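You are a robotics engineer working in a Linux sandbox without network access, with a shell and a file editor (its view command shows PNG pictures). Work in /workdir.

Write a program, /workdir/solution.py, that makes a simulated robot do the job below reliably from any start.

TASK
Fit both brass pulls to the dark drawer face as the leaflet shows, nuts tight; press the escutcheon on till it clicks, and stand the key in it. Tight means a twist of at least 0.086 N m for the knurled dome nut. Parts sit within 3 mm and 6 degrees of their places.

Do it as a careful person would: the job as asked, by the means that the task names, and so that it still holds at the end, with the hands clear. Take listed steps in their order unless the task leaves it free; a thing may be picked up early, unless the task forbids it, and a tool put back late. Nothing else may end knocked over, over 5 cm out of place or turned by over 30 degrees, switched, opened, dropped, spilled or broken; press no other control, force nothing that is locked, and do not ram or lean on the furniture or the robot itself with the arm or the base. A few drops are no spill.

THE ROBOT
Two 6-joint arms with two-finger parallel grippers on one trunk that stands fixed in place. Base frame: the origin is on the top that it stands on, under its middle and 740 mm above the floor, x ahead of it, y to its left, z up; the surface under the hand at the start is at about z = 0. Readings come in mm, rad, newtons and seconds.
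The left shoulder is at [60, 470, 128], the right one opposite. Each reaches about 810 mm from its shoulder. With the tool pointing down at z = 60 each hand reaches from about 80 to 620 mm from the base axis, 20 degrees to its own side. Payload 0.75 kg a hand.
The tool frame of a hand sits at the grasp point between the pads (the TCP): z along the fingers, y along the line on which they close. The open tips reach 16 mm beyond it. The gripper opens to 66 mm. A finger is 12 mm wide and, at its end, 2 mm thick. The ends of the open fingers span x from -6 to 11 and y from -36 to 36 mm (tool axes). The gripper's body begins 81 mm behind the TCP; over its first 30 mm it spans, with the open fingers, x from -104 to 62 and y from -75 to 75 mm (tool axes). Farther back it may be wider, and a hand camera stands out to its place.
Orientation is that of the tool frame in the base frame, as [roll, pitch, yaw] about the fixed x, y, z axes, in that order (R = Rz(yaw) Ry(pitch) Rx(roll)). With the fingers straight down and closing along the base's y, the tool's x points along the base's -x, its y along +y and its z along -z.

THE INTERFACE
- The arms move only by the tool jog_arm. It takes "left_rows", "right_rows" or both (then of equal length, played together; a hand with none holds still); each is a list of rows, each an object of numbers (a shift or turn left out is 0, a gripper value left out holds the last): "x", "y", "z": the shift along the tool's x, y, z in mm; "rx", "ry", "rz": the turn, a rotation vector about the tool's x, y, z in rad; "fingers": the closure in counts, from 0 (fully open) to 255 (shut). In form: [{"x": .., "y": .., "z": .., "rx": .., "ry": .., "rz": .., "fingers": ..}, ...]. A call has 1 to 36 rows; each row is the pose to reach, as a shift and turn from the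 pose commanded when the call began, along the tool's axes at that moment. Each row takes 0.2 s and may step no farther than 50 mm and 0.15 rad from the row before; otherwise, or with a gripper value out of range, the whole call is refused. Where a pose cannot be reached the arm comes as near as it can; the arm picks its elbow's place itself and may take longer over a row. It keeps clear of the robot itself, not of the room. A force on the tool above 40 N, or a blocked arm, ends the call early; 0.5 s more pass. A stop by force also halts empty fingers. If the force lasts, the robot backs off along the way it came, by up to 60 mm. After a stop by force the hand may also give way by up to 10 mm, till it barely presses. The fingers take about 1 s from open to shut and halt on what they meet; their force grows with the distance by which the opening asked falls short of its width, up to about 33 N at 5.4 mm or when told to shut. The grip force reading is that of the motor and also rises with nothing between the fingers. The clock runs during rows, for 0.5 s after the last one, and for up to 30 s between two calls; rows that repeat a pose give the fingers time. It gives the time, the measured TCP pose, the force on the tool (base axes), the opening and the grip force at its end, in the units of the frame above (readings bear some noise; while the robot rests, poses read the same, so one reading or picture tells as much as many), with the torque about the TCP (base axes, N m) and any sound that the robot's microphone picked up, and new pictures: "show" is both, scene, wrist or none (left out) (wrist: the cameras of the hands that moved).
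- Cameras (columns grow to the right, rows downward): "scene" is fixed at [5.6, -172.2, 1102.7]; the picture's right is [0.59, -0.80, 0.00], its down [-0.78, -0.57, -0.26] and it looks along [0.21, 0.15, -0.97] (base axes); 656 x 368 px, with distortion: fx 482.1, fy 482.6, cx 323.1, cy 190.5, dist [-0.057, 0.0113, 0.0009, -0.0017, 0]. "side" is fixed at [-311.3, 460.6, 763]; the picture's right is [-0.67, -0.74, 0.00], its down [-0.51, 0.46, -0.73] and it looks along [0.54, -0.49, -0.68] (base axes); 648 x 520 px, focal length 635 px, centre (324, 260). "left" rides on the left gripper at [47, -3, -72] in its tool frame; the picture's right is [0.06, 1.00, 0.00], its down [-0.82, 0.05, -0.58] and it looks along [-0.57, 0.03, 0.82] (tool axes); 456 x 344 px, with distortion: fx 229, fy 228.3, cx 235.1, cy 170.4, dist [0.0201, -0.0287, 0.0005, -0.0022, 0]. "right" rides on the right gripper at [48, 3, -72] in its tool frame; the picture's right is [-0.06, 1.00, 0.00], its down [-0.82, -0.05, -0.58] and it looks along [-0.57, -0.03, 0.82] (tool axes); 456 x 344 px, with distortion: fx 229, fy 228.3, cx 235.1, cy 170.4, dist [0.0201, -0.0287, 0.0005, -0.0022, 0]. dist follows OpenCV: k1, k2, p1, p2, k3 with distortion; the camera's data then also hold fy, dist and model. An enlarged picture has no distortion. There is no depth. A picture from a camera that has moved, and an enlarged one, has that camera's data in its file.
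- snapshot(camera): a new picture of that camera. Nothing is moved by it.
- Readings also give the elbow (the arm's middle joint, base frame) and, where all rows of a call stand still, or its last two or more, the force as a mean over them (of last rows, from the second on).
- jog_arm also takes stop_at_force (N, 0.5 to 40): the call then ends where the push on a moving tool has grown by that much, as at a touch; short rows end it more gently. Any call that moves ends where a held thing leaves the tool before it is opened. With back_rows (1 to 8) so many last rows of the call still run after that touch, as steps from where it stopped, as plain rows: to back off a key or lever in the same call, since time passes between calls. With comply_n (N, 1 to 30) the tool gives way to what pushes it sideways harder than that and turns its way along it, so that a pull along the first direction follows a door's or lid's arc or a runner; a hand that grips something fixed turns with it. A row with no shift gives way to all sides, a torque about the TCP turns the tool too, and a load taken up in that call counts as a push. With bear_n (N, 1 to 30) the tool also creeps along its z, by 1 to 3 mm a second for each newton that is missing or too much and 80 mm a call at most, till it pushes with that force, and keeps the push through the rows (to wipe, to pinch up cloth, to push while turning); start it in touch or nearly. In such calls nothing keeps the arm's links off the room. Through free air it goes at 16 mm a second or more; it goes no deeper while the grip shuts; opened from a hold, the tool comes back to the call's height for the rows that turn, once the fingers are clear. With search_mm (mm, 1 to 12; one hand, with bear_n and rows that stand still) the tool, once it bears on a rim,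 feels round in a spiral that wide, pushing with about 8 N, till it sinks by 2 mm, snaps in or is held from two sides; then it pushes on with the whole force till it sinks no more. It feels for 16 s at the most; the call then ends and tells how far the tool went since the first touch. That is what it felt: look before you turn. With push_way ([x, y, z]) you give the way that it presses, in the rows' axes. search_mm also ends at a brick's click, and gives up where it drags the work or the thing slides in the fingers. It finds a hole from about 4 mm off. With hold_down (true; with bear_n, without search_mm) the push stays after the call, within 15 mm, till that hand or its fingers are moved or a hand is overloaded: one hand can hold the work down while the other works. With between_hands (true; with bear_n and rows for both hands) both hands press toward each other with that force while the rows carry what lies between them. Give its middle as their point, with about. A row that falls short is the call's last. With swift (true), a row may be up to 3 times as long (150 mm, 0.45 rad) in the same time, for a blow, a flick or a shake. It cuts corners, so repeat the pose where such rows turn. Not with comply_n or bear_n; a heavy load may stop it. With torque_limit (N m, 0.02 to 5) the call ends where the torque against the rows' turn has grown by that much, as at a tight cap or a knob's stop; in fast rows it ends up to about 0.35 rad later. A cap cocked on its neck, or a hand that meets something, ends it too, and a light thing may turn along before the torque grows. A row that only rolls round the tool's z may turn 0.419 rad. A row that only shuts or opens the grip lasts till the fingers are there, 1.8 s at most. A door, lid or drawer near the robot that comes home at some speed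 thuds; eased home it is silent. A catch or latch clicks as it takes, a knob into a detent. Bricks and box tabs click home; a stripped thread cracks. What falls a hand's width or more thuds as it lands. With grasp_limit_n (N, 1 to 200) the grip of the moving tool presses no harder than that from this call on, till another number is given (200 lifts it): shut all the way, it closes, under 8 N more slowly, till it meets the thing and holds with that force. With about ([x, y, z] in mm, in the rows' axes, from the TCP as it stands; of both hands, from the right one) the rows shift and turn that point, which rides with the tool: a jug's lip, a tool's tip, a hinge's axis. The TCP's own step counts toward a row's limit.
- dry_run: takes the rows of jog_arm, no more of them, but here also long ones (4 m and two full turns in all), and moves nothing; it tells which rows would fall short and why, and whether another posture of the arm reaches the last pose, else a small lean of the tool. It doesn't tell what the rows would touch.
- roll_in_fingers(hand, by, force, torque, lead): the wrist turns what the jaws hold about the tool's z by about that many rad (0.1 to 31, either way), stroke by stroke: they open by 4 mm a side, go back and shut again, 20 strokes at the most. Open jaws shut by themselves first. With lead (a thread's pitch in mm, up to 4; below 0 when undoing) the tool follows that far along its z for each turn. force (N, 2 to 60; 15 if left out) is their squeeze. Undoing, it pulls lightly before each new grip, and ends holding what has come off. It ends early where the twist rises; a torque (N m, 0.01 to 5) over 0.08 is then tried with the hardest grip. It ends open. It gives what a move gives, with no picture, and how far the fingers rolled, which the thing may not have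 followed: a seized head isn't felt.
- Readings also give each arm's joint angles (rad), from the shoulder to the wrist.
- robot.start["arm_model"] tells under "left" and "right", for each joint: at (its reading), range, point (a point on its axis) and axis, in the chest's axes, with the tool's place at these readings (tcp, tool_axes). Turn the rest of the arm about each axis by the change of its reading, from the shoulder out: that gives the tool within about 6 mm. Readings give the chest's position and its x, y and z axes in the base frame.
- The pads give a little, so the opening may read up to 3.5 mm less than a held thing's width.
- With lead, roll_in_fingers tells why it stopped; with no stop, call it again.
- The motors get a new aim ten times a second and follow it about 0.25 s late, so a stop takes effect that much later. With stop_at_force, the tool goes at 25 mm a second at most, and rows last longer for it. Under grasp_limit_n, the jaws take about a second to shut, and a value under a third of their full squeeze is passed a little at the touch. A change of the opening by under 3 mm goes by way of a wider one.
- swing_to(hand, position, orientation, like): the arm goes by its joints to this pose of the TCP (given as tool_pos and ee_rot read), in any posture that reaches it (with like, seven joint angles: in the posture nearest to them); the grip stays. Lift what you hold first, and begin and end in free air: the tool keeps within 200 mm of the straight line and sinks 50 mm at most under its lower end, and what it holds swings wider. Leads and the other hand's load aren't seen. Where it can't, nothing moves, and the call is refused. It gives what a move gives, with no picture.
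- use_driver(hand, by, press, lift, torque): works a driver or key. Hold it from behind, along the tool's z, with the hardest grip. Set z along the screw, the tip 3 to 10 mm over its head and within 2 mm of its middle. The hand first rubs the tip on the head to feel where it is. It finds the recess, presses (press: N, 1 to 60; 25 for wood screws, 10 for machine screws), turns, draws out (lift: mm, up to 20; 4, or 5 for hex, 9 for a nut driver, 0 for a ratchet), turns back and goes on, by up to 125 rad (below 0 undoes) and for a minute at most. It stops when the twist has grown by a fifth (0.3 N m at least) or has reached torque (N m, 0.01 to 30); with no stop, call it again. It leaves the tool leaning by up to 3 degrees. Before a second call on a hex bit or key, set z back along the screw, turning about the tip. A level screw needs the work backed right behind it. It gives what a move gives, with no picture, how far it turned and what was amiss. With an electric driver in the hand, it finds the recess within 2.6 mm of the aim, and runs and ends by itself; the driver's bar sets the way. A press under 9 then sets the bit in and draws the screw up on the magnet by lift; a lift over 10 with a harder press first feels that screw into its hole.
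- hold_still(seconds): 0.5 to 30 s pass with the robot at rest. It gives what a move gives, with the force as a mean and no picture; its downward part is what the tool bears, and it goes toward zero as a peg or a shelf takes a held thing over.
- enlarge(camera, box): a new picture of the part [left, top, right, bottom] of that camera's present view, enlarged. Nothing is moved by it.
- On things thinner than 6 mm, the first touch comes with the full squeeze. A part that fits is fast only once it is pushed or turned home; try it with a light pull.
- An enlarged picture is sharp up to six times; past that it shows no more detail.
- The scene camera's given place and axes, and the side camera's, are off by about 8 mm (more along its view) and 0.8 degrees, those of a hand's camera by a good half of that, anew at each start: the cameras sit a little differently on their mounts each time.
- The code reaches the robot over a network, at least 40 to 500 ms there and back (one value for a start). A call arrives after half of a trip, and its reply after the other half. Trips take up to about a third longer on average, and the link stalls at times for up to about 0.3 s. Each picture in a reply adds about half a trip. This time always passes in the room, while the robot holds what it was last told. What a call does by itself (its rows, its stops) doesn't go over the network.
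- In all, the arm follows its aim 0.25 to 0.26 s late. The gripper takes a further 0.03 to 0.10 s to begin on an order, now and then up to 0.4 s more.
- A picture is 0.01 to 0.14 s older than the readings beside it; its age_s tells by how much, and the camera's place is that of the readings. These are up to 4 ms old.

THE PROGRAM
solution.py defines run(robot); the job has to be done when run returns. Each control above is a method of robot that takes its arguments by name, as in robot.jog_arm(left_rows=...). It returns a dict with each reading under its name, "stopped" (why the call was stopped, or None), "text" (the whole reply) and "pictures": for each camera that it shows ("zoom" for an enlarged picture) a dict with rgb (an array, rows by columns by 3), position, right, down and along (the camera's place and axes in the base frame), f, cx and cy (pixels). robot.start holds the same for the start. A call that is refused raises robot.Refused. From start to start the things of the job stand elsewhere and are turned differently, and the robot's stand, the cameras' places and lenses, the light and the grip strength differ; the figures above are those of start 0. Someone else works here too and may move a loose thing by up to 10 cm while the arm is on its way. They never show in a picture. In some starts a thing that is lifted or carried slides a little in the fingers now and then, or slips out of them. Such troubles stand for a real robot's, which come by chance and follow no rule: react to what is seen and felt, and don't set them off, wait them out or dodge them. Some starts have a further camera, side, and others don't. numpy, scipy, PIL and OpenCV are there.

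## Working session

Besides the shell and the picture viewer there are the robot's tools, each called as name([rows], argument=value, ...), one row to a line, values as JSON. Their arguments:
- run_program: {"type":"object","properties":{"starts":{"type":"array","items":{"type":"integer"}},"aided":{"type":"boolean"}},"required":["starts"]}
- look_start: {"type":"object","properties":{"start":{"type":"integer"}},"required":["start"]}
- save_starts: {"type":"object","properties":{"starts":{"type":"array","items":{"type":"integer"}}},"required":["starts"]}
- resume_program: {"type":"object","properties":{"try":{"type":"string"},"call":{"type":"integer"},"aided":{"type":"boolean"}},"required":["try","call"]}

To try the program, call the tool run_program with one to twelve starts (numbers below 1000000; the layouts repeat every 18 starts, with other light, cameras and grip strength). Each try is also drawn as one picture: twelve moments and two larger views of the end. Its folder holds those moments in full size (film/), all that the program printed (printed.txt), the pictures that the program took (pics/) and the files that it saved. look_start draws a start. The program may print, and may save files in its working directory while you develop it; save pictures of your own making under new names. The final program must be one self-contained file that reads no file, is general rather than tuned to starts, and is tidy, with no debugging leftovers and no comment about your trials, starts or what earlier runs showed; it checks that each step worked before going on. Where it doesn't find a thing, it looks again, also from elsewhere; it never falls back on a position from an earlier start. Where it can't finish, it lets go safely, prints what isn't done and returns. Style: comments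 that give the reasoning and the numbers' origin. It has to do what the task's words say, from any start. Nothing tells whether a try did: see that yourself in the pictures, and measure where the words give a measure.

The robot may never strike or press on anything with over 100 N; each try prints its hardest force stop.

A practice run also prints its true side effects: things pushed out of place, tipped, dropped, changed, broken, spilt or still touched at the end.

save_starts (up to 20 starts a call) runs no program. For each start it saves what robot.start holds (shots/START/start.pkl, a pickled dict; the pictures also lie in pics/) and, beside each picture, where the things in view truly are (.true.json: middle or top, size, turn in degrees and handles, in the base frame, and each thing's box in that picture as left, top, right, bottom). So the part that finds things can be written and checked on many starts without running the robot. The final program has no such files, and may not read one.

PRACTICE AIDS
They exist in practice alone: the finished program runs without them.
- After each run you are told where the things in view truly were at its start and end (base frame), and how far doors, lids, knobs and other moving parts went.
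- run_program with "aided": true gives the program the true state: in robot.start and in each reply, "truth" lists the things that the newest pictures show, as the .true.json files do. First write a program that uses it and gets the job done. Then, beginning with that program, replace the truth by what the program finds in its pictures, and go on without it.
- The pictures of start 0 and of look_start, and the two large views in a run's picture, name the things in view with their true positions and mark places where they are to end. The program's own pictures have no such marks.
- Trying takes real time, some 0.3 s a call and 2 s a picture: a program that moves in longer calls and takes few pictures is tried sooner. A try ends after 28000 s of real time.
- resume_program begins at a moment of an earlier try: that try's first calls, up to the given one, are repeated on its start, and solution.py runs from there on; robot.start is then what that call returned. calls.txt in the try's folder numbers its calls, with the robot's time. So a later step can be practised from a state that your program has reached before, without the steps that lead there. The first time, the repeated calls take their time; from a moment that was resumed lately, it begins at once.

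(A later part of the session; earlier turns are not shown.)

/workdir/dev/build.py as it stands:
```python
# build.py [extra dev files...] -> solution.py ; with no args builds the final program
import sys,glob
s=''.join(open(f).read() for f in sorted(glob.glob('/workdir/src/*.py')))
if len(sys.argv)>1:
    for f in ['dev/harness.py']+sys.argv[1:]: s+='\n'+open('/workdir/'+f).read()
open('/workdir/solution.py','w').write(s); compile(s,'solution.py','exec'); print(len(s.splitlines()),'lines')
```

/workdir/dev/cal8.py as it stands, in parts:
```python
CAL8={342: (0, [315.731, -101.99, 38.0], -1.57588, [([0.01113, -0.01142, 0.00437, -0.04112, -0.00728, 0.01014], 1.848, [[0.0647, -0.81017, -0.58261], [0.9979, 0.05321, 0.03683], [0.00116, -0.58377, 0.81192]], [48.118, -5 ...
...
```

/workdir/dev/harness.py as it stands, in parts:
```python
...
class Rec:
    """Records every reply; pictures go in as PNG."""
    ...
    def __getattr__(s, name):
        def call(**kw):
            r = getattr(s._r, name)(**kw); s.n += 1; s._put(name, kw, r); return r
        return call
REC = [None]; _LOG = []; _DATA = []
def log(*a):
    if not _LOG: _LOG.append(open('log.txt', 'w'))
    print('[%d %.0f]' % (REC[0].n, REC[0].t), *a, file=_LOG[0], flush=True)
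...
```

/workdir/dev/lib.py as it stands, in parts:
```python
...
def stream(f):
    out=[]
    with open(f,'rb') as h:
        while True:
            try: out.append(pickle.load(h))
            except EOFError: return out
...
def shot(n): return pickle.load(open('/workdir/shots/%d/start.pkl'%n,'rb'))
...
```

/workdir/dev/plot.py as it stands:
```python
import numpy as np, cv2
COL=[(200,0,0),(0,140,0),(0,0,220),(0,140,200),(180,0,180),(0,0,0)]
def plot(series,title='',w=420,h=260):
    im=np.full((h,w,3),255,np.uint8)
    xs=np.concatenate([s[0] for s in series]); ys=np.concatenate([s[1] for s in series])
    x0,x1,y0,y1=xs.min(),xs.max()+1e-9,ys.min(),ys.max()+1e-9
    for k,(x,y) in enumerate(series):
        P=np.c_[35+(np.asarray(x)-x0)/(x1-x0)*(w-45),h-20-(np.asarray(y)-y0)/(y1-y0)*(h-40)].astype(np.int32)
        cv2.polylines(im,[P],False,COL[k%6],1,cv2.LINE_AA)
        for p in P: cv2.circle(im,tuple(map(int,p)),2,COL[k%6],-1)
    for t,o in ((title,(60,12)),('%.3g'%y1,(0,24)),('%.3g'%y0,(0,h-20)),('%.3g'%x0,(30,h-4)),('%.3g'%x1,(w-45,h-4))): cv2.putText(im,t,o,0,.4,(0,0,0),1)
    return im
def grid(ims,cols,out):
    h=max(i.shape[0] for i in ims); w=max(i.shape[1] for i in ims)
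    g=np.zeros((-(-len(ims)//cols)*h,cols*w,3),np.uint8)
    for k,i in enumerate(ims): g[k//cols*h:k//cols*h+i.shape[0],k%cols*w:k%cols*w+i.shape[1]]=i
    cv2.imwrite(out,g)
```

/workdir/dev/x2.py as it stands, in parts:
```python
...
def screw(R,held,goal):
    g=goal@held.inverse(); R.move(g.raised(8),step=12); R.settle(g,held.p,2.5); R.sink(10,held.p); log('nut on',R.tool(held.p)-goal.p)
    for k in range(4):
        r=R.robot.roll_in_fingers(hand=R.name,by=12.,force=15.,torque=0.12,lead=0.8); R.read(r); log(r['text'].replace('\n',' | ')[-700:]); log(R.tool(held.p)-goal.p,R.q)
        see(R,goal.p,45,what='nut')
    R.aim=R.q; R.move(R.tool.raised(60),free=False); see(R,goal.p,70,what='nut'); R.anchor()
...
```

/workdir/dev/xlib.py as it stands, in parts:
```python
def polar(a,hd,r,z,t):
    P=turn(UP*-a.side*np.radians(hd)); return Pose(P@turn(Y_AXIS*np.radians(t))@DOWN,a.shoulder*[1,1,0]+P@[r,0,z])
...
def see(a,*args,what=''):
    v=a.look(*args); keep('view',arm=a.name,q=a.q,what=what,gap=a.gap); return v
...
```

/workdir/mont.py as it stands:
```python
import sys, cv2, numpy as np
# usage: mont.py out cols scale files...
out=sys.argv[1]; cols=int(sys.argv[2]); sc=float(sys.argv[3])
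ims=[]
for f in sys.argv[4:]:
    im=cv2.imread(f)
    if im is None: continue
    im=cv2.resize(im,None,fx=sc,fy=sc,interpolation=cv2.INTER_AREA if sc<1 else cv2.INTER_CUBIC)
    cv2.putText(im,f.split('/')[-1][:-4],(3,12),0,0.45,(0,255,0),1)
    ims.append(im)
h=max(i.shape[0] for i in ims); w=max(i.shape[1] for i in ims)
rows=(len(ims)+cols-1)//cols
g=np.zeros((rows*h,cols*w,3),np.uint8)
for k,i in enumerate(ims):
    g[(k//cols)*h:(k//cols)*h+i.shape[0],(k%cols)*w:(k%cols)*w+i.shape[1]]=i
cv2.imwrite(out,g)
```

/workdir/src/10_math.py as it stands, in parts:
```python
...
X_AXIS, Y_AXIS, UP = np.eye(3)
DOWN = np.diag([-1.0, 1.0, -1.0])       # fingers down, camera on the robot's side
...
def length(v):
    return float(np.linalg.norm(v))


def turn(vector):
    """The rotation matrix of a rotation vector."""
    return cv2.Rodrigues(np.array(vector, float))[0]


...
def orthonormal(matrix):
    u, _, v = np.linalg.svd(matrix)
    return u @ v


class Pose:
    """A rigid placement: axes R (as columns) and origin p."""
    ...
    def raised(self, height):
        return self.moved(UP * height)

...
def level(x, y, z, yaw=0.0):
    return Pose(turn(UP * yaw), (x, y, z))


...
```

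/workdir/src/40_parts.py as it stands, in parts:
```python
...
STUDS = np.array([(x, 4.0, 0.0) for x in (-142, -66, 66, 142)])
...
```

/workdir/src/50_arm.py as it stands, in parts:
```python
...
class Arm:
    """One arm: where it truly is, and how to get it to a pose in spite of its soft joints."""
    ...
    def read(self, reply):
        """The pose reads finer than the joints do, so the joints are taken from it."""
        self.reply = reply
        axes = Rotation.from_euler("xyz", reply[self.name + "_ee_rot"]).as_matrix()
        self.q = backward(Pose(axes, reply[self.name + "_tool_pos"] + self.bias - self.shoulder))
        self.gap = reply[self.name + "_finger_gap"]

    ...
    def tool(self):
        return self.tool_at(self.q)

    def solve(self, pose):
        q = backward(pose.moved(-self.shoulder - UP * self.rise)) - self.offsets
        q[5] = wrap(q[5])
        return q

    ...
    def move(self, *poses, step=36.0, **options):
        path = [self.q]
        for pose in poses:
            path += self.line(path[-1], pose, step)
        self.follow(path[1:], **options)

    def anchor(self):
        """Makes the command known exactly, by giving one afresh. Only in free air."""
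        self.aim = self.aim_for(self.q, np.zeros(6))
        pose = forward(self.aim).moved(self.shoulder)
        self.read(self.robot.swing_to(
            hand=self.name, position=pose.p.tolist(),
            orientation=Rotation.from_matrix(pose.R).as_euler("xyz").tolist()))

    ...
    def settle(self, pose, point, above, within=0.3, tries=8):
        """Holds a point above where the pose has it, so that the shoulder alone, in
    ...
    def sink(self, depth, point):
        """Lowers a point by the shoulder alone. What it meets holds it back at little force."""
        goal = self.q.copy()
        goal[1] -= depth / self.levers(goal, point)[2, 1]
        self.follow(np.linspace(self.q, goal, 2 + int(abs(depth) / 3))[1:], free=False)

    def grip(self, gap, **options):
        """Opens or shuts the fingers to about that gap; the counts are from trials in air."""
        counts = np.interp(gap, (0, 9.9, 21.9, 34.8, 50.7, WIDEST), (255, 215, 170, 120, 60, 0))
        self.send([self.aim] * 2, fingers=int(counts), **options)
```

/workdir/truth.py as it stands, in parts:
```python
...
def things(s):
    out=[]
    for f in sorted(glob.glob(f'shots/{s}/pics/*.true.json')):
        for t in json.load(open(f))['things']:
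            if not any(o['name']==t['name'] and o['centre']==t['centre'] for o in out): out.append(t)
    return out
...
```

```bash
cd /workdir && cat > dev/t9.py <<'E'
from lib import *
import re
def extra(t):
    return ' | '.join(l for l in t.split('\n') if not re.match(r'(left_|right_|time_s|chest)',l))
for s in (0,7,10):
    R=stream('runs/009_start%d/rec.pkl'%s)
    print('== start',s)
    seen=set()
    for n,(name,kw,r) in enumerate(R):
        e=extra(r['text'])
        k=re.sub(r'[-\d.]+','#',e)
        if name=='roll_in_fingers' or k not in seen or 'click' in e or 'ound' in e:
            seen.add(k); print(n,name,r.get('time_s'),e[:600], r.get('right_finger_gap') if name=='roll_in_fingers' else '')
print(R[-3][2].keys())
E
PYTHONPATH=dev python dev/t9.py; cut -c1-200 runs/009_start7/log.txt | grep -v left_; cut -c1-200 runs/009_start10/log.txt
```

```text
[9 17] located collar [ 211.52 -171.25    2.18] y0.0 t0.0 0.55
[19 32] pick err [0.71 1.7  1.36]
[20 33]  shut gap 16.7 force 20.8 err [0.56 1.71 1.37]
[23 36]  inhand collar moved [ 0.31  1.51 -1.49] [ 0.09  1.14 -0.  ] at [ 2.41 -0.24 24.35] agree 0.74 gap 16.7
[25 41]  inhand collar moved [ 0.23  0.08 -0.21] [ 0.23 -0.75 -0.  ] at [ 2.18 -0.16 24.57] agree 0.66 gap 16.7
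[32 52] probe [0. 0.] settle 0.20 in 4 [0.17 0.35 1.14] -> [-0.19  0.07 -5.08] -> [ -0.59   0.02 -14.46] F [-0.2, -0.9, 1.3]
[36 56]  inhand collar moved [ 0.14 -0.07 -0.27] [ 0.15 -0.25 -0.  ] at [ 2.04 -0.23 24.84] agree 0.65 gap 16.7
[46 71] probe [-0.3   0.52] settle 0.25 in 7 [0.37 1.15 3.84] -> [-0.41  0.75 -2.16] -> [ -0.49   0.47 -10.65] F [-0.4, -0.5, 2.1]
[50 75]  inhand collar moved [ 0.13  0.12 -0.18] [ 0.15 -0.08 -0.  ] at [ 1.9  -0.11 25.02] agree 0.65 gap 16.7
[58 87] probe [-0.49 -0.87] settle 0.26 in 5 [-0.32 -0.49  3.5 ] -> [-1.39 -1.51 -2.5 ] -> [ -0.24  -3.9  -10.34] F [-1.8, -3.7, 5.5]
[62 91]  inhand collar moved [ 0.08 -0.35  2.77] [-0.31 -2.44 -0.  ] at [ 1.82 -0.48 22.25] agree 0.99 gap 15.8
[69 102] probe [1.5  0.03] settle 0.15 in 4 [1.99 0.43 3.98] -> [ 1.31 -0.26 -3.31] -> [ 1.74  0.18 -3.47] F [-3.2, -5.2, 16.7]
[73 106]  inhand collar moved [-0.26  0.02  0.74] [ 0.08 -0.64  0.  ] at [ 2.11 -0.46 21.52] agree 0.99 gap 15.8
[84 121] probe [-1.04  1.71] settle 0.45 in 8 [-1.01  2.42  2.43] -> [-2.48  3.13 -5.55] -> [-2.51  3.44 -6.29] F [-4.4, -5.1, 17.1]
[88 125]  inhand collar moved [0.03 0.1  1.36] [ 0.02 -1.1   0.  ] at [ 2.15 -0.37 20.16] agree 0.99 gap 15.8
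[98 139] place 0.18 [-0.22  0.73 19.21]
[99 141]   down [1.56 3.73 7.12]
[100 142]   seated [1.66 3.73 7.12] [-1.7, -2.1, 7.5]
[109 154] located nut [ 192.82 -278.52    2.26] y0.0 t0.0 0.55
[125 175] pick err [-0.55 -0.34  0.45]
[126 177]  shut gap 13.4 force 20.2 err [ 0.32 -0.95 -0.05]
[129 180]  inhand nut moved [-0.27 -0.54  0.08] [-0.32 -0.45 -0.  ] at [-0.28 -0.22 17.07] agree 0.92 gap 13.4
[131 185]  inhand nut moved [-0.46 -0.28  0.43] [-1.53  0.97  0.  ] at [ 0.19 -0.49 16.64] agree 0.52 gap 13.4
[140 198] probe [0. 0.] settle 0.15 in 6 [0.35 0.28 1.78] -> [ 0.38 -0.08 -2.28] -> [ 0.21 -0.22 -7.89] F [-4.9, -6.6, 11.5]
[144 202]  inhand nut moved [ 2.92 -0.81  0.53] [-0.13  0.21 -0.  ] at [-2.74 -1.3  16.11] agree 0.16 gap 12.7
[155 217] probe [-0.3   0.52] settle 0.35 in 8 [-0.2   0.36  1.36] -> [-0.45 -0.   -5.41] -> [-0.14  0.2  -8.5 ] F [-4.2, -4.0, 11.8]
[159 221]  inhand nut moved [1.9  0.29 1.32] [-0.89  0.56  0.  ] at [-4.65 -0.97 14.84] agree 0.60 gap 12.7
[165 231] probe [-0.49 -0.87] settle 0.24 in 3 [ 0.05 -0.61  2.51] -> [-0.91 -1.35 -5.95] -> [ -1.03  -2.25 -14.32] F [-2.8, -4.1, 5.0]
[169 235]  inhand nut moved [-1.86 -0.44 -1.07] [-0.85 -0.78  0.  ] at [-2.76 -1.45 15.84] agree 0.58 gap 13.1
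[177 247] probe [1.5  0.03] settle 0.30 in 5 [1.74 0.61 2.19] -> [ 1.33 -0.7  -4.86] -> [  0.72  -0.66 -10.21] F [-4.5, -4.8, 9.3]
[181 251]  inhand nut moved [ 0.49 -0.07 -0.65] [-1.19 -0.55 -0.  ] at [-3.25 -1.56 16.49] agree 0.53 gap 13.1
[188 262] probe [-1.04  1.71] settle 0.21 in 4 [-0.58  1.9   2.45] -> [-1.65  0.47 -5.79] -> [ -2.68  -2.42 -15.01] F [-4.0, -4.6, 4.8]
[192 266]  inhand nut moved [-0.19  0.08 -0.22] [-1.18 -0.44  0.  ] at [-3.07 -1.5  16.71] agree 0.66 gap 12.4
[195 272] nut on [-1.19 -1.51 -7.3 ]
[196 319] [  2.83  -6.81 -22.09] [0.83 0.31 1.75 0.07 1.15 0.49]
[198 322] [  2.74  -6.84 -22.02] [0.83 0.32 1.75 0.07 1.16 0.49]
[200 324] [  2.79  -6.72 -22.06] [0.83 0.32 1.75 0.07 1.16 0.49]
[202 327] [  2.83  -6.73 -22.08] [0.83 0.32 1.75 0.07 1.16 0.49]
[9 14] located escutcheon [ 295.76 -275.75   12.5 ] y-124.4 t1.4 0.95
[17 28] pick err [0.76 1.36 0.67]
[18 29]  shut gap 36.6 force 27.4 err [ 0.07 -0.02 -0.44]
[21 33]  inhand escutcheon moved [-2.17  0.49 -0.07] [ 0.61  0.52 -0.3 ] at [ 2.6   1.36 16.01] agree 0.95 gap 36.6
[23 36]  inhand escutcheon moved [-0.14  0.05 -0.25] [ 0.04 -0.08  0.08] at [ 2.45  1.32 16.27] agree 0.93 gap 36.6
[31 47] probe [0. 0.] settle 0.24 in 5 [0.16 0.2  3.04] -> [-0.77 -0.65 -2.13] -> [-0.77 -0.55 -2.13] F [-2.3, -3.2, 7.5]
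[35 50]  inhand escutcheon moved [-0.01  0.08  0.44] [-0.37  0.18 -0.05] at [ 2.44  1.23 15.83] agree 0.93 gap 36.6
[46 64] probe [-0.5   0.86] settle 0.05 in 8 [-0.24  1.29  3.34] -> [-0.97  0.64 -2.43] -> [-0.01  1.25 -5.84] F [-3.1, -6.3, 3.9]
[50 67]  inhand escutcheon moved [ 0.06 -0.07  0.08] [-0.7   0.33 -0.02] at [ 2.5   1.3  15.75] agree 0.93 gap 36.6
[61 81] probe [-0.74 -1.31] settle 0.56 in 8 [-0.62 -0.46  2.01] -> [-1.43 -1.67 -1.46] -> [-1.34 -1.5  -1.47] F [-5.4, -9.4, 5.1]
[65 84]  inhand escutcheon moved [-0.08 -0.    0.03] [0.39 0.33 0.11] at [ 2.41  1.3  15.71] agree 0.92 gap 36.6
[75 96] place 0.69 [0.44 0.62 2.43]
[76 97]   down [0.31 0.79 2.14]
[77 99]   seated [0.08 0.73 0.04] [-6.0, -10.4, 2.9]
[91 117] press 2 [-0.03  1.5   2.76] [-1.2, 0.2, 2.9] 
[92 118] press 0 [0.23 1.16 0.13] [0.6, 4.8, 2.8] 
[93 119] press -3 [0.31 1.41 0.06] [3.7, 7.0, 9.2] 
[94 121] press -6 [0.32 1.34 0.07] [-3.9, -4.9, 6.5] 
[95 122] press -10 [0.33 1.6  0.1 ] [-3.6, -4.7, 11.1] 
[96 124] press -15 [ 0.58  2.14 -0.  ] [-0.6, 0.2, 17.7] 
[97 126] press -20 [ 0.57  2.29 -0.02] [-5.9, -10.3, 20.0] 
[98 129] press -30 [ 0.62  2.66 -0.01] [-8.6, -13.6, 28.0] Traceback (most recent call last):
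  File "/workdir/dev/t9.py", line 1, in <module>
    from lib import *
  File "/workdir/dev/lib.py", line 2, in <module>
    for _f in sorted(glob.glob('/workdir/src/*.py')): exec(compile(open(_f).read(),_f,'exec'))
                                                      ~~~~^^^^^^^^^^^^^^^^^^^^^^^^^^^^^^^^^^^^
  File "/workdir/src/10_math.py", line 4, in <module>
    import cv2
ModuleNotFoundError: No module named 'cv2'
```

```bash
cd /workdir && echo $PYTHONPATH; python dev/t9.py
```

```text
== start 0
0 start 0.0  
2 jog_arm 4.6 left joints allow a turn about the tool's z of: [2.967, -2.967] 
4 jog_arm 8.8 right joints allow a turn about the tool's z of: [2.967, -2.967] 
7 enlarge None 2.05 times; it has an f, cx and cy of its own 
174 roll_in_fingers 246.8 fingers rolled: 0.14 | strokes: 1 | stopped: the grip shut on nothing 0.2
176 roll_in_fingers 249.1 fingers rolled: 0.0 | strokes: 0 | stopped: the jaws are shut, and hold nothing 0.2
178 roll_in_fingers 251.4 fingers rolled: 0.0 | strokes: 0 | stopped: the jaws are shut, and hold nothing 0.2
180 roll_in_fingers 253.7 fingers rolled: 0.0 | strokes: 0 | stopped: the jaws are shut, and hold nothing 0.2
== start 7
0 start 0.0  
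2 jog_arm 5.5 left joints allow a turn about the tool's z of: [2.967, -2.967] 
4 jog_arm 9.5 right joints allow a turn about the tool's z of: [2.967, -2.967] 
7 enlarge None 2.05 times; it has an f, cx and cy of its own 
196 roll_in_fingers 319.2 fingers rolled: 0.14 | strokes: 1 | stopped: the grip shut on nothing 16.2
198 roll_in_fingers 321.9 fingers rolled: 0.0 | strokes: 0 | stopped: the jaws are shut, and hold nothing 16.1
200 roll_in_fingers 324.5 fingers rolled: 0.0 | strokes: 0 | stopped: the jaws are shut, and hold nothing 16.1
202 roll_in_fingers 327.2 fingers rolled: 0.0 | strokes: 0 | stopped: the jaws are shut, and hold nothing 16.1
== start 10
0 start 0.0  
2 jog_arm 4.8 left joints allow a turn about the tool's z of: [2.967, -2.967] 
4 jog_arm 9.1 right joints allow a turn about the tool's z of: [2.967, -2.967] 
7 enlarge None 2.03 times; it has an f, cx and cy of its own 
92 jog_arm 118.2 right joints allow a turn about the tool's z of: [1.92, -4.014] | heard: snap 
99 jog_arm 132.0 right joints allow a turn about the tool's z of: [1.92, -4.014] | stops so far: 1, the hardest at 45 N | stopped in row 11 (right hand): the force on the tool passed its limit at 45 N (the readings are from after the stop); the commanded pose is now the measured one 
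dict_keys(['stopped', 'text', 'time_s', 'left_tool_pos', 'left_ee_rot', 'left_contact_force', 'left_torque', 'left_finger_gap', 'left_gripper_force', 'left_joint angles', 'left_elbow', 'right_tool_pos', 'right_ee_rot', 'right_contact_force', 'right_torque', 'right_finger_gap', 'right_gripper_force', 'right_joint angles', 'right_elbow', "right joints allow a turn about the tool's z of", 'chest position', 'chest axes', 'pictures'])
```

```bash
cd /workdir && ls runs/009_start0/pics/*zoom.png | tr '\n' ' '; echo; ls runs/009_start7/pics/*zoom.png | tr '\n' ' '; cat runs/009_start0/calls.txt | sed -n 160,185p | cut -c1-150; cat runs/009_start0/printed.txt | head -30 | cut -c1-200
```

```text
runs/009_start0/pics/009_zoom.png runs/009_start0/pics/011_zoom.png runs/009_start0/pics/025_zoom.png runs/009_start0/pics/027_zoom.png runs/009_start0/pics/042_zoom.png runs/009_start0/pics/045_zoom.png runs/009_start0/pics/054_zoom.png runs/009_start0/pics/057_zoom.png runs/009_start0/pics/069_zoom.png runs/009_start0/pics/073_zoom.png runs/009_start0/pics/082_zoom.png runs/009_start0/pics/086_zoom.png runs/009_start0/pics/105_zoom.png runs/009_start0/pics/109_zoom.png runs/009_start0/pics/111_zoom.png runs/009_start0/pics/125_zoom.png runs/009_start0/pics/128_zoom.png runs/009_start0/pics/141_zoom.png runs/009_start0/pics/146_zoom.png runs/009_start0/pics/148_zoom.png runs/009_start0/pics/161_zoom.png runs/009_start0/pics/163_zoom.png runs/009_start0/pics/177_zoom.png runs/009_start0/pics/180_zoom.png runs/009_start0/pics/182_zoom.png runs/009_start0/pics/198_zoom.png runs/009_start0/pics/200_zoom.png runs/009_start0/pics/206_zoom.png runs/009_start0/pics/208_zoom.png runs/009_start0/pics/210_zoom.png runs/009_start0/pics/212_zoom.png runs/009_start0/pics/214_zoom.png 
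runs/009_start7/pics/009_zoom.png runs/009_start7/pics/011_zoom.png runs/009_start7/pics/028_zoom.png runs/009_start7/pics/031_zoom.png runs/009_start7/pics/040_zoom.png runs/009_start7/pics/044_zoom.png runs/009_start7/pics/057_zoom.png runs/009_start7/pics/061_zoom.png runs/009_start7/pics/072_zoom.png runs/009_start7/pics/076_zoom.png runs/009_start7/pics/085_zoom.png runs/009_start7/pics/089_zoom.png runs/009_start7/pics/103_zoom.png runs/009_start7/pics/107_zoom.png runs/009_start7/pics/125_zoom.png runs/009_start7/pics/129_zoom.png runs/009_start7/pics/131_zoom.png runs/009_start7/pics/154_zoom.png runs/009_start7/pics/156_zoom.png runs/009_start7/pics/167_zoom.png runs/009_start7/pics/171_zoom.png runs/009_start7/pics/184_zoom.png runs/009_start7/pics/187_zoom.png runs/009_start7/pics/195_zoom.png runs/009_start7/pics/198_zoom.png runs/009_start7/pics/208_zoom.png runs/009_start7/pics/211_zoom.png runs/009_start7/pics/220_zoom.png runs/009_start7/pics/224_zoom.png runs/009_start7/pics/230_zoom.png runs/009_start7/pics/232_zoom.png runs/009_start7/pics/234_zoom.png runs/009_start7/pics/236_zoom.png runs/009_start7/pics/238_zoom.png 160 212.7 s jog_arm
161 213.7 s jog_arm
162 214.7 s jog_arm
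163 215.8 s jog_arm
164 216.8 s jog_arm
165 218.2 s jog_arm
166 219.8 s jog_arm
167 221.4 s jog_arm
168 221.5 s enlarge
169 226.0 s jog_arm
170 226.1 s enlarge
171 227.9 s jog_arm
172 228.9 s jog_arm
173 230.5 s jog_arm
174 246.8 s roll_in_fingers
175 246.9 s enlarge
176 249.1 s roll_in_fingers
177 249.2 s enlarge
178 251.4 s roll_in_fingers
179 251.5 s enlarge
180 253.7 s roll_in_fingers
181 253.8 s enlarge
182 255.3 s jog_arm
183 255.4 s enlarge
184 256.3 s swing_to
```

```bash
cd /workdir && python mont.py v/a.png 4 0.75 runs/009_start0/pics/{146,148,161,163,177,180,182,198,200,206,208,214}_zoom.png && python mont.py v/b.png 4 0.75 runs/009_start7/pics/{154,156,167,171,184,187,195,198,208,211,230,238}_zoom.png
```

```text
(no output)
```

View /workdir/v/a.png

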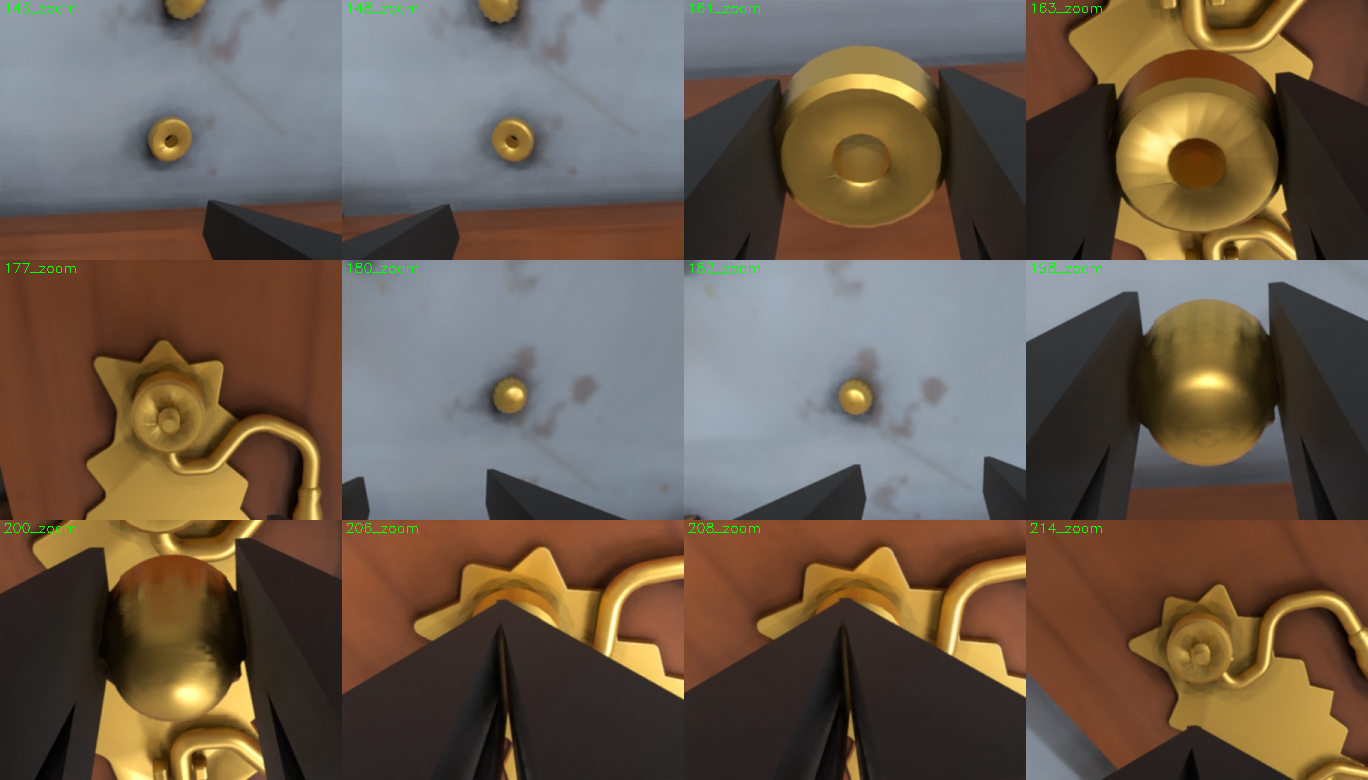

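View /workdir/v/b.png

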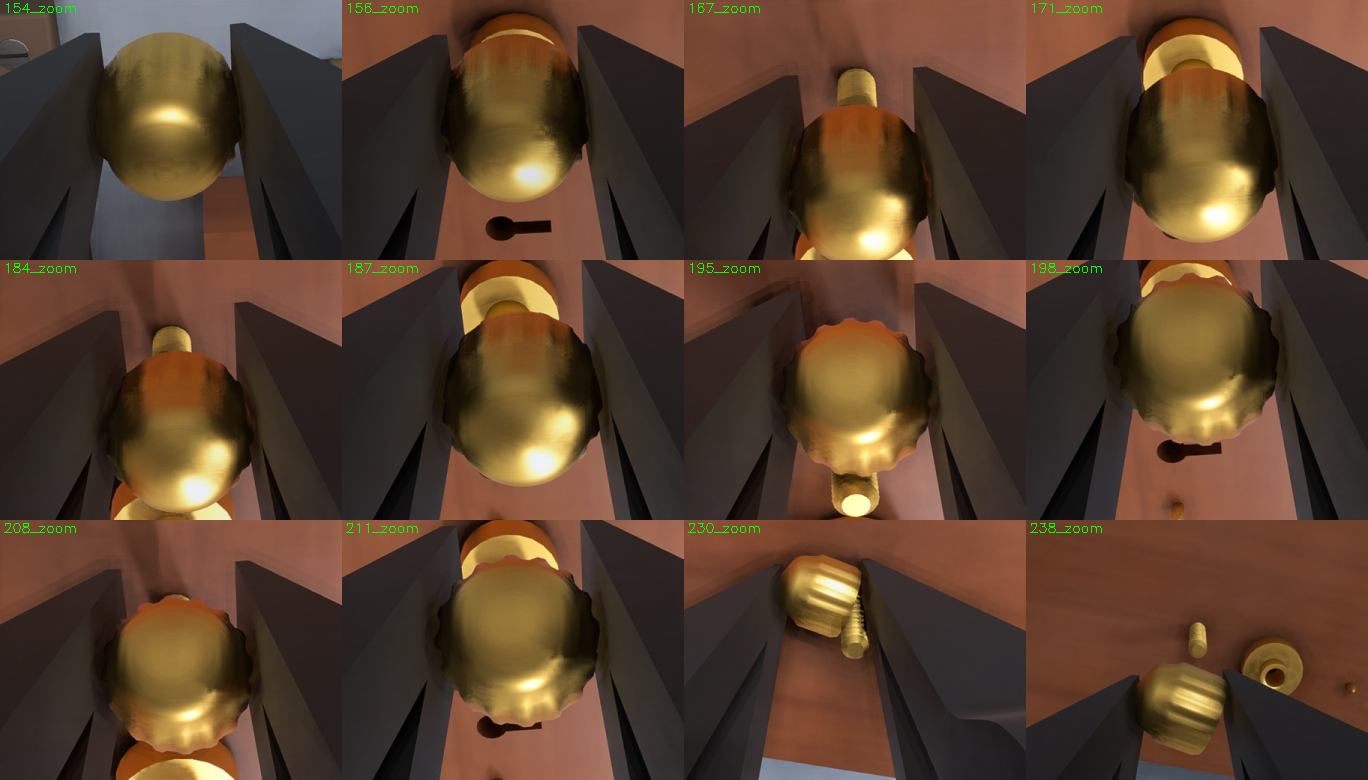

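```bash
cd /workdir && cat > dev/t9.py <<'E'
from lib import *
for s,ns in ((0,range(170,176)),(7,range(193,198))):
    R=stream('runs/009_start%d/rec.pkl'%s)
    for n in ns:
        name,kw,r=R[n]
        if 'right_joint angles' in r: print(n,name,r['time_s'],r['right_joint angles'],r['right_tool_pos'],r['right_contact_force'],r['right_torque'],r['right_finger_gap'])
st=shot(0); print(st['arm_model']['right']['range']); print(st.keys())
import json
for t in json.load(open('shots/0/pics/000_scene.true.json')) if False else []: print(t)
E
python dev/t9.py; cat truth.py; python -c "
from truth import *
for t in things(0): print(t)" | cut -c1-330
```

```text
171 jog_arm 227.9 [1.04, 0.592, 0.0, 1.192, -0.012, 1.37, -0.576] [319.1, -33.6, 80.2] [0.6, 1.5, 2.9] [-0.11, 0.0, -0.07] 13.7
172 jog_arm 228.9 [1.04, 0.599, 0.0, 1.203, -0.012, 1.354, -0.576] [319.2, -33.8, 74.1] [0.1, 1.7, 2.9] [-0.12, -0.01, -0.02] 13.7
173 jog_arm 230.5 [1.038, 0.604, 0.0, 1.203, -0.012, 1.354, -0.576] [319.1, -34.0, 71.0] [-1.1, -2.3, 10.6] [-0.15, 0.04, -0.02] 13.7
174 roll_in_fingers 246.8 [1.04, 0.616, 0.0, 1.18, -0.016, 1.386, 0.009] [319.7, -34.8, 72.0] [1.4, 1.6, 1.0] [-0.03, -0.02, 0.02] 0.2
193 jog_arm 268.6 [0.834, 0.251, 0.0, 1.74, 0.066, 1.194, -0.819] [317.7, -167.0, 81.8] [0.7, 1.8, 2.1] [-0.08, 0.01, -0.09] 12.4
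194 jog_arm 269.8 [0.836, 0.262, 0.0, 1.744, 0.068, 1.18, -0.819] [318.3, -165.8, 77.0] [1.5, 1.1, 2.9] [-0.09, 0.06, 0.16] 12.4
195 jog_arm 271.7 [0.836, 0.286, 0.0, 1.744, 0.068, 1.182, -0.819] [317.0, -167.3, 66.9] [-3.2, -3.4, 1.2] [0.01, 0.06, 0.0] 12.4
196 roll_in_fingers 319.2 [0.827, 0.316, 0.0, 1.754, 0.073, 1.152, 0.489] [319.4, -168.7, 52.2] [0.0, -2.1, 4.3] [-0.01, 0.07, -0.02] 16.2
[[-3.05433, 3.05433], [-1.81514, 1.22173], [0.0, 0.0], [0.03491, 3.10669], [-3.05433, 3.05433], [-1.8326, 2.19911], [-3.05433, 3.05433]]
dict_keys(['stopped', 'text', 'time_s', 'left_tool_pos', 'left_ee_rot', 'left_contact_force', 'left_torque', 'left_finger_gap', 'left_gripper_force', 'left_joint angles', 'left_elbow', 'right_tool_pos', 'right_ee_rot', 'right_contact_force', 'right_torque', 'right_finger_gap', 'right_gripper_force', 'right_joint angles', 'right_elbow', 'chest position', 'chest axes', 'pictures', 'arm_model'])
import json,glob
def things(s):
    out=[]
    for f in sorted(glob.glob(f'shots/{s}/pics/*.true.json')):
        for t in json.load(open(f))['things']:
            if not any(o['name']==t['name'] and o['centre']==t['centre'] for o in out): out.append(t)
    return out
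if __name__=='__main__':
    for s in range(18):
        T=things(s)
        print('--',s)
        for n in ['brass backplate','brass bail','brass pivot collar','knurled dome nut','brass escutcheon','steel drawer key','brasses leaflet']:
            print('  ',n.split()[-1][:6],' '.join('(%d,%d,%d%s%s)'%(*t['centre'], '' if n.split()[-1] in('collar','nut') else ' y%d'%t['yaw'],' t%d'%t['tilt'] if t['tilt'] else '') for t in T if t['name']==n),end=' |')
        print()
{'name': 'brass backplate', 'centre': [264.0, 273.0, 22.0], 'size': [100.0, 50.0, 6.0], 'yaw': -91.0, 'tilt': 0, 'foot_top_z': [19.0, 25.0], 'box': [377, -16, 473, 35]}
{'name': 'brass bail', 'centre': [182.0, 193.0, 3.0], 'size': [72.0, 45.0, 8.0], 'yaw': 118.0, 'tilt': 3, 'foot_top_z': [-2.0, 9.0]}
{'name': 'brass backplate', 'centre': [344.0, 230.0, 22.0], 'size': [100.0, 50.0, 6.0], 'yaw': -106.0, 'tilt': 0, 'foot_top_z': [19.0, 25.0], 'box': [319, 51, 406, 107]}
{'name': 'brass bail', 'centre': [193.0, 348.0, 3.0], 'size': [72.0, 45.0, 8.0], 'yaw': 79.0, 'tilt': 3, 'foot_top_z': [-2.0, 9.0]}
{'name': 'brass pivot collar', 'centre': [232.0, -111.0, 6.0], 'size': [18.0, 18.0, 12.0], 'yaw': 123.0, 'tilt': 0, 'foot_top_z': [0.0, 13.0]}
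{'name': 'brass pivot collar', 'centre': [338.0, -319.0, 15.0], 'size': [18.0, 18.0, 12.0], 'yaw': -172.0, 'tilt': 0, 'foot_top_z': [9.0, 22.0]}
{'name': 'brass pivot collar', 'centre': [433.0, -373.0, 6.0], 'size': [18.0, 18.0, 12.0], 'yaw': 175.0, 'tilt': 0, 'foot_top_z': [0.0, 13.0]}
{'name': 'brass pivot collar', 'centre': [321.0, -469.0, 15.0], 'size': [18.0, 18.0, 12.0], 'yaw': -122.0, 'tilt': 0, 'foot_top_z': [9.0, 22.0]}
{'name': 'steel drawer key', 'centre': [363.0, -456.0, 41.0], 'size': [5.0, 26.0, 59.0], 'yaw': -90.0, 'tilt': 4, 'foot_top_z': [11.0, 71.0]}
{'name': 'knurled dome nut', 'centre': [379.0, -87.0, 7.0], 'size': [15.0, 15.0, 14.0], 'yaw': -153.0, 'tilt': 0, 'foot_top_z': [0.0, 14.0], 'box': [95, 88, 110, 97]}
{'name': 'knurled dome nut', 'centre': [181.0, -108.0, 7.0], 'size': [15.0, 15.0, 14.0], 'yaw': -96.0, 'tilt': 0, 'foot_top_z': [0.0, 14.0]}
{'name': 'knurled dome nut', 'centre': [119.0, -166.0, 7.0], 'size': [15.0, 15.0, 14.0], 'yaw': 129.0, 'tilt': 0, 'foot_top_z': [0.0, 14.0]}
{'name': 'knurled dome nut', 'centre': [197.0, -527.0, 7.0], 'size': [15.0, 15.0, 14.0], 'yaw': -42.0, 'tilt': 0, 'foot_top_z': [0.0, 14.0]}
{'name': 'brass escutcheon', 'centre': [289.0, -384.0, 10.0], 'size': [46.0, 37.0, 2.0], 'yaw': -112.0, 'tilt': 0, 'foot_top_z': [9.0, 11.0]}
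{'name': 'brasses leaflet', 'centre': [553.0, -115.0, 133.0], 'size': [420.0, 193.0, 265.0], 'yaw': -87.0, 'tilt': 0, 'foot_top_z': [0.0, 265.0], 'box': [-12, 143, 238, 360]}
{'name': 'work gloves', 'centre': [598.0, 349.0, 13.0], 'size': [270.0, 161.0, 26.0], 'yaw': -70.0, 'tilt': 0, 'foot_top_z': [0.0, 26.0], 'box': [306, 177, 457, 268]}
```

```bash
cd /workdir
python - <<'E'
import pickle
st=pickle.load(open('/workdir/shots/0/start.pkl','rb')); print(st['arm_model']['left']['point'][1],st['arm_model']['right']['point'][1])
E
cat > dev/res.py <<'E'
def resumed(robot):
    st=dict(robot.start); st['arm_model']={'left':{'point':[None,[60,470,0]]},'right':{'point':[None,[60,-470,0]]}}
    st['pictures']={h:robot.snapshot(camera=h)['pictures'][h] for h in('left','right')}
    robot.start=st; return robot
def preset_n(robot,key):
    n,p,yaw,A=CAL8[key]
    arms=[Arm(robot,h) for h in('left','right')]
    for a,(o,r,R,t) in zip(arms,A):
        a.offsets=np.array(o); a.rise=r; a.mount=Pose(orthonormal(np.array(R)),t)
        a.given_mount.R=turn((-.4902,-.4612,1.4594) if a.side>0 else (-.4696,-.4979,1.5742))
    return n,arms,level(*p,yaw)
def tr(r,name,near):
    T=[t for t in r.get('truth',[]) if name in t['name']] if isinstance(r.get('truth'),list) else [t for t in (r.get('truth') or {}).get('things',[]) if name in t['name']]
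    T.sort(key=lambda t:length(np.subtract(t['centre'],near)))
    return {k:T[0][k] for k in('centre','yaw','tilt')} if T else None
def extra(r):
    return ' | '.join(l for l in r['text'].split('\n') if not l.startswith(('left','right','time_s','chest','truth')))[:300]
def roll(a,angle,step=.4,rest=1,**kw):
    n=int(np.ceil(abs(angle)/step)); rows=[{'rz':angle*(k+1)/n} for k in range(n)]; rows+=rows[-1:]*rest
    a.read(a.robot.jog_arm(**{a.name+'_rows':rows},**kw)); a.aim=a.aim.copy(); a.aim[5]+=angle
    if a.reply['stopped']: a.aim=a.q.copy()
E
cat > dev/x3.py <<'E'
def run(robot):
    robot=REC[0]=Rec(robot); resumed(robot); n,(L,R),face=preset_n(robot,342)
    stud=face(STUDS[1]); top=stud+UP*21
    R.anchor(); L.anchor(); L.move(polar(L,62.9,370,110,-40))
    held=Pose(DOWN,(-1.0,-.35,16.85))
    def st(what,pic=True):
        r=R.reply; t=None
        if pic: see(L,top,45,what=what); t=tr(robot.last,'nut',top)
        log(what,R.tool(held.p)-top,'q5 %.3f lag %.3f'%(R.q[5],R.aim[5]-R.q[5]),'F',r['right_contact_force'],'T',r['right_torque'],'gap',R.gap,t,extra(r))
    g=min((Pose(turn(UP*y)@DOWN,top-turn(UP*y)@DOWN@held.p) for y in np.arange(0,6.28,.05)),key=lambda g:abs(R.solve(g)[5]+2.7))
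    R.move(g.raised(30)); R.move(g.raised(8),step=12); m=R.settle(g,held.p,2.5); st('hover %.2f'%m); see(R,top,40)
    R.sink(6,held.p); st('on'); see(R,top,40)
    for k in range(6): roll(R,.9,.2); st('roll')
    see(R,top,40)
    R.sink(-3,held.p); st('pull'); R.sink(4,held.p); st('back')
    for k in range(9):
        R.grip(24); st('open',k<2); roll(R,-5.4); st('wound',k<2); R.grip(0); R.sink(1,held.p); st('shut',k<2); roll(R,2.7); st('half',False); roll(R,2.7); st('stroke')
        if R.gap<8 or R.aim[5]-R.q[5]>.1: break
    R.grip(24); R.move(R.tool.raised(40),free=False); st('end')
E
sed -i 's/r = getattr(s._r, name)(\*\*kw); s.n += 1;/r = s.last = getattr(s._r, name)(**kw); s.n += 1;/' dev/harness.py; python dev/build.py dev/cal8.py dev/xlib.py dev/res.py dev/x3.py
```

```text
[60.0, 470.0, 0.0] [60.0, -470.0, 0.0]
1053 lines
```

resume_program(try="009_start0", call=169, aided=true)

```text
start 0: the program ran to its end; ended at 324 s after 81 calls; force stops 0; side effects: none; picture: runs/010_start0/film.png
truly, at the start (base frame, mm): brass backplate middle [264.0, 273.0, 22.0], turned -91.0 degrees; brass bail middle [182.0, 193.0, 3.0], turned 118.0 degrees; brass backplate middle [344.0, 230.0, 22.0], turned -106.0 degrees; brass bail middle [193.0, 348.0, 3.0], turned 79.0 degrees; brass pivot collar middle [232.0, -111.0, 6.0], turned 123.0 degrees; brass pivot collar middle [338.0, -319.0, 15.0], turned -172.0 degrees; brass pivot collar middle [433.0, -373.0, 6.0], turned 175.0 degrees; brass pivot collar middle [321.0, -469.0, 15.0], turned -122.0 degrees; steel drawer key middle [363.0, -456.0, 41.0], turned -90.0 degrees; knurled dome nut middle [379.0, -87.0, 7.0], turned -153.0 degrees; knurled dome nut middle [181.0, -108.0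, 7.0], turned -96.0 degrees; knurled dome nut middle [119.0, -166.0, 7.0], turned 129.0 degrees; knurled dome nut middle [197.0, -527.0, 7.0], turned -42.0 degrees; brass escutcheon middle [289.0, -384.0, 10.0], turned -112.0 degrees; brasses leaflet middle [553.0, -115.0, 133.0], turned -87.0 degrees; work gloves middle [598.0, 349.0, 13.0], turned -70.0 degrees
truly, at the end (base frame, mm): brass backplate middle [320.0, 5.0, 39.0], turned -90.0 degrees; brass bail middle [298.0, 4.0, 40.0], turned -90.0 degrees; brass backplate middle [344.0, 230.0, 22.0], turned -106.0 degrees; brass bail middle [193.0, 348.0, 3.0], turned 79.0 degrees; brass pivot collar middle [319.0, -33.0, 44.0], turned 16.0 degrees; brass pivot collar middle [338.0, -319.0, 15.0], turned -172.0 degrees; brass pivot collar middle [433.0, -373.0, 6.0], turned 175.0 degrees; brass pivot collar middle [321.0, -469.0, 15.0], turned -122.0 degrees; steel drawer key middle [363.0, -456.0, 41.0], turned -90.0 degrees; knurled dome nut middle [379.0, -87.0, 7.0], turned -153.0 degrees; knurled dome nut middle [319.0, -33.0, 62.0], turned -38.0 degrees; knurled dome nut middle [119.0, -166.0, 7.0], turned 129.0 degrees; knurled dome nut middle [197.0, -527.0, 7.0], turned -42.0 degrees; brass escutcheon middle [289.0, -384.0, 10.0], turned -112.0 degrees; brasses leaflet middle [553.0, -115.0, 133.0], turned -87.0 degrees; work gloves middle [598.0, 349.0, 13.0], turned -70.0 degrees
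```

```bash
cd /workdir; cut -c1-230 runs/010_start0/log.txt; ls runs/010_start0/pics/*zoom.png | xargs -n1 basename | tr '\n' ' '
```

```text
[16 245] hover 0.66 [0.57 1.16 4.62] q5 -2.696 lag -0.000 F [7.1, 10.5, -0.3] T [-0.05, 0.08, -0.07] gap 13.3 {'centre': [319.0, -34.0, 71.0], 'yaw': 115.0, 'tilt': 0} 
[19 247] on [0.09 0.86 1.55] q5 -2.697 lag 0.001 F [1.3, 2.2, 3.2] T [-0.1, -0.05, 0.0] gap 13.3 {'centre': [319.0, -35.0, 67.0], 'yaw': 115.0, 'tilt': 0} 
[22 249] roll [-0.6   2.77 -1.93] q5 -1.803 lag 0.007 F [-2.9, -5.2, -1.2] T [0.14, -0.16, 0.1] gap 13.4 {'centre': [319.0, -33.0, 64.0], 'yaw': 70.0, 'tilt': 1} 
[24 251] roll [ 0.34  3.28 -1.94] q5 -0.908 lag 0.012 F [-1.0, -0.3, 1.0] T [-0.05, 0.03, 0.08] gap 13.4 {'centre': [319.0, -33.0, 64.0], 'yaw': 19.0, 'tilt': 1} 
[26 253] roll [ 1.37  3.   -1.93] q5 -0.005 lag 0.009 F [-0.6, -1.7, 0.6] T [0.12, -0.02, 0.08] gap 13.4 {'centre': [319.0, -33.0, 64.0], 'yaw': -33.0, 'tilt': 1} 
[28 255] roll [ 1.67  1.87 -1.93] q5 0.896 lag 0.008 F [-2.9, -4.8, -2.0] T [0.15, -0.15, 0.1] gap 13.4 {'centre': [319.0, -33.0, 64.0], 'yaw': -84.0, 'tilt': 0} 
[30 257] roll [ 0.98  1.04 -1.93] q5 1.798 lag 0.006 F [-2.0, -2.6, 0.3] T [0.14, -0.03, 0.07] gap 13.4 {'centre': [319.0, -33.0, 64.0], 'yaw': -136.0, 'tilt': 0} 
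[32 259] roll [ 0.14  1.15 -2.02] q5 2.701 lag 0.003 F [2.4, 3.6, 1.7] T [-0.07, 0.01, 0.06] gap 13.4 {'centre': [319.0, -33.0, 64.0], 'yaw': 172.0, 'tilt': 0} 
[35 261] pull [0.4  0.76 0.69] q5 2.701 lag 0.001 F [3.9, 6.7, -1.4] T [0.05, 0.05, 0.02] gap 13.4 {'centre': [319.0, -33.0, 66.0], 'yaw': 172.0, 'tilt': 0} 
[37 262] back [ 0.37  1.21 -2.89] q5 2.701 lag -0.001 F [-4.5, -5.7, 1.0] T [0.28, -0.1, -0.03] gap 13.4 {'centre': [319.0, -33.0, 62.0], 'yaw': 172.0, 'tilt': 0} 
[39 264] open [-0.28  1.1  -3.67] q5 2.701 lag -0.000 F [-1.8, -2.6, 1.4] T [0.05, -0.1, -0.07] gap 24.5 {'centre': [319.0, -33.0, 62.0], 'yaw': 172.0, 'tilt': 0} 
[41 267] wound [-0.71  0.46 -6.18] q5 -2.692 lag -0.008 F [-0.8, -1.1, 1.2] T [-0.05, 0.07, -0.05] gap 24.5 {'centre': [319.0, -33.0, 62.0], 'yaw': 172.0, 'tilt': 0} 
[44 270] shut [-1.73  0.98 -6.06] q5 -2.695 lag -0.000 F [-1.8, -3.4, 2.9] T [0.06, -0.1, -0.04] gap 13.5 {'centre': [319.0, -33.0, 62.0], 'yaw': 175.0, 'tilt': 0} 
[45 272] half [ 1.87  3.32 -6.21] q5 -0.001 lag 0.006 F [3.3, 3.7, 5.7] T [0.03, -0.02, 0.12] gap 13.1 None 
[47 274] stroke [ 0.18  1.18 -6.86] q5 2.699 lag 0.006 F [0.1, -1.3, 3.1] T [0.03, -0.05, 0.07] gap 13.0 {'centre': [319.0, -33.0, 62.0], 'yaw': -120.0, 'tilt': 0} 
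[49 276] open [-0.36  1.1  -6.84] q5 2.700 lag 0.005 F [-1.2, -1.9, 2.1] T [0.08, -0.12, 0.03] gap 24.6 {'centre': [319.0, -33.0, 62.0], 'yaw': -120.0, 'tilt': 0} 
[51 280] wound [-0.84  0.81 -9.26] q5 -2.690 lag -0.006 F [1.5, 4.3, 0.7] T [-0.03, 0.04, -0.13] gap 24.6 {'centre': [319.0, -33.0, 62.0], 'yaw': -120.0, 'tilt': 0} 
[54 282] shut [-1.04  1.11 -9.76] q5 -2.691 lag -0.001 F [-2.5, -2.5, 3.2] T [0.07, -0.14, -0.06] gap 15.8 {'centre': [319.0, -33.0, 62.0], 'yaw': -120.0, 'tilt': 0} 
[55 285] half [  1.75   3.71 -10.19] q5 0.001 lag 0.007 F [2.9, 5.8, 4.9] T [0.0, 0.1, 0.08] gap 15.8 None 
[57 287] stroke [ -0.12  -0.26 -10.04] q5 2.700 lag 0.007 F [-1.9, -5.1, 2.5] T [0.05, -0.05, 0.12] gap 15.8 {'centre': [319.0, -33.0, 62.0], 'yaw': -121.0, 'tilt': 0} 
[58 288] open [  0.14   0.6  -10.55] q5 2.706 lag 0.002 F [2.0, 2.1, 2.1] T [-0.08, 0.04, 0.07] gap 24.7 None 
[59 292] wound [ -1.67  -0.   -12.32] q5 -2.689 lag -0.003 F [-2.6, -5.1, 0.4] T [0.06, -0.11, -0.04] gap 24.7 None 
[61 294] shut [ -1.95   0.55 -12.32] q5 -2.689 lag -0.001 F [2.4, 3.9, 7.1] T [-0.08, 0.13, 0.0] gap 16.4 None 
[62 296] half [  2.03   4.36 -12.28] q5 0.005 lag 0.006 F [2.0, 2.8, 0.5] T [0.22, -0.07, 0.11] gap 15.9 None 
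[64 298] stroke [  0.21  -0.29 -12.41] q5 2.701 lag 0.009 F [1.9, 1.9, 5.5] T [0.01, -0.1, 0.1] gap 15.9 {'centre': [319.0, -33.0, 62.0], 'yaw': -121.0, 'tilt': 0} 
[65 300] open [ -0.24   0.03 -13.78] q5 2.708 lag 0.003 F [-0.8, -2.6, 0.9] T [0.05, -0.08, 0.09] gap 24.9 None 
[66 304] wound [ -1.34  -0.24 -15.59] q5 -2.682 lag -0.007 F [-0.3, -0.2, 1.2] T [0.03, -0.04, -0.09] gap 24.9 None 
[68 306] shut [ -2.93   0.67 -15.59] q5 -2.683 lag -0.000 F [-2.3, -5.6, 1.8] T [0.1, -0.15, -0.02] gap 16.6 None 
[69 308] half [  1.76   3.97 -15.67] q5 0.012 lag 0.005 F [2.5, 2.0, 2.5] T [0.01, -0.11, 0.06] gap 15.8 None 
[71 310] stroke [ -0.47   0.07 -15.47] q5 2.705 lag 0.012 F [1.1, -0.7, 3.0] T [0.03, -0.11, 0.14] gap 15.8 {'centre': [319.0, -33.0, 62.0], 'yaw': -121.0, 'tilt': 0} 
[72 312] open [ -1.24  -0.35 -16.75] q5 2.710 lag 0.007 F [-1.4, -3.3, 0.8] T [0.07, -0.1, 0.09] gap 24.8 None 
[73 315] wound [ 14.08  -0.19 -17.05] q5 -2.665 lag -0.018 F [10.2, 8.8, -3.6] T [-0.43, -0.29, -0.44] gap 25.9 None 
[75 318] shut [ 10.87   8.7  -16.94] q5 -2.669 lag 0.002 F [-2.6, -4.5, 1.7] T [-0.09, 0.02, -0.04] gap 6.5 None 
[76 319] half [ 18.7    5.08 -16.79] q5 -2.109 lag 0.000 F [1.5, 2.0, 1.0] T [-0.11, 0.04, -0.04] gap 0.0 None stopped in row 4 (right hand): the held thing left the tool; the commanded pose is now the measured one
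[78 321] stroke [ 25.2   -1.34 -16.47] q5 0.578 lag 0.012 F [-3.6, -7.8, 0.0] T [-0.12, 0.07, 0.09] gap 0.0 {'centre': [319.0, -33.0, 62.0], 'yaw': -51.0, 'tilt': 0} 
[81 324] end [21.35  3.26 36.82] q5 0.573 lag -0.000 F [-0.5, -2.3, -4.5] T [0.11, -0.04, -0.08] gap 24.1 {'centre': [319.0, -33.0, 62.0], 'yaw': -38.0, 'tilt': 0} 
218_zoom.png 219_zoom.png 221_zoom.png 222_zoom.png 224_zoom.png 226_zoom.png 228_zoom.png 230_zoom.png 233_zoom.png 235_zoom.png 236_zoom.png 238_zoom.png 240_zoom.png 242_zoom.png 244_zoom.png 247_zoom.png 251_zoom.png 253_zoom.png 255_zoom.png 258_zoom.png 262_zoom.png 269_zoom.png 277_zoom.png 285_zoom.png 288_zoom.png 
```

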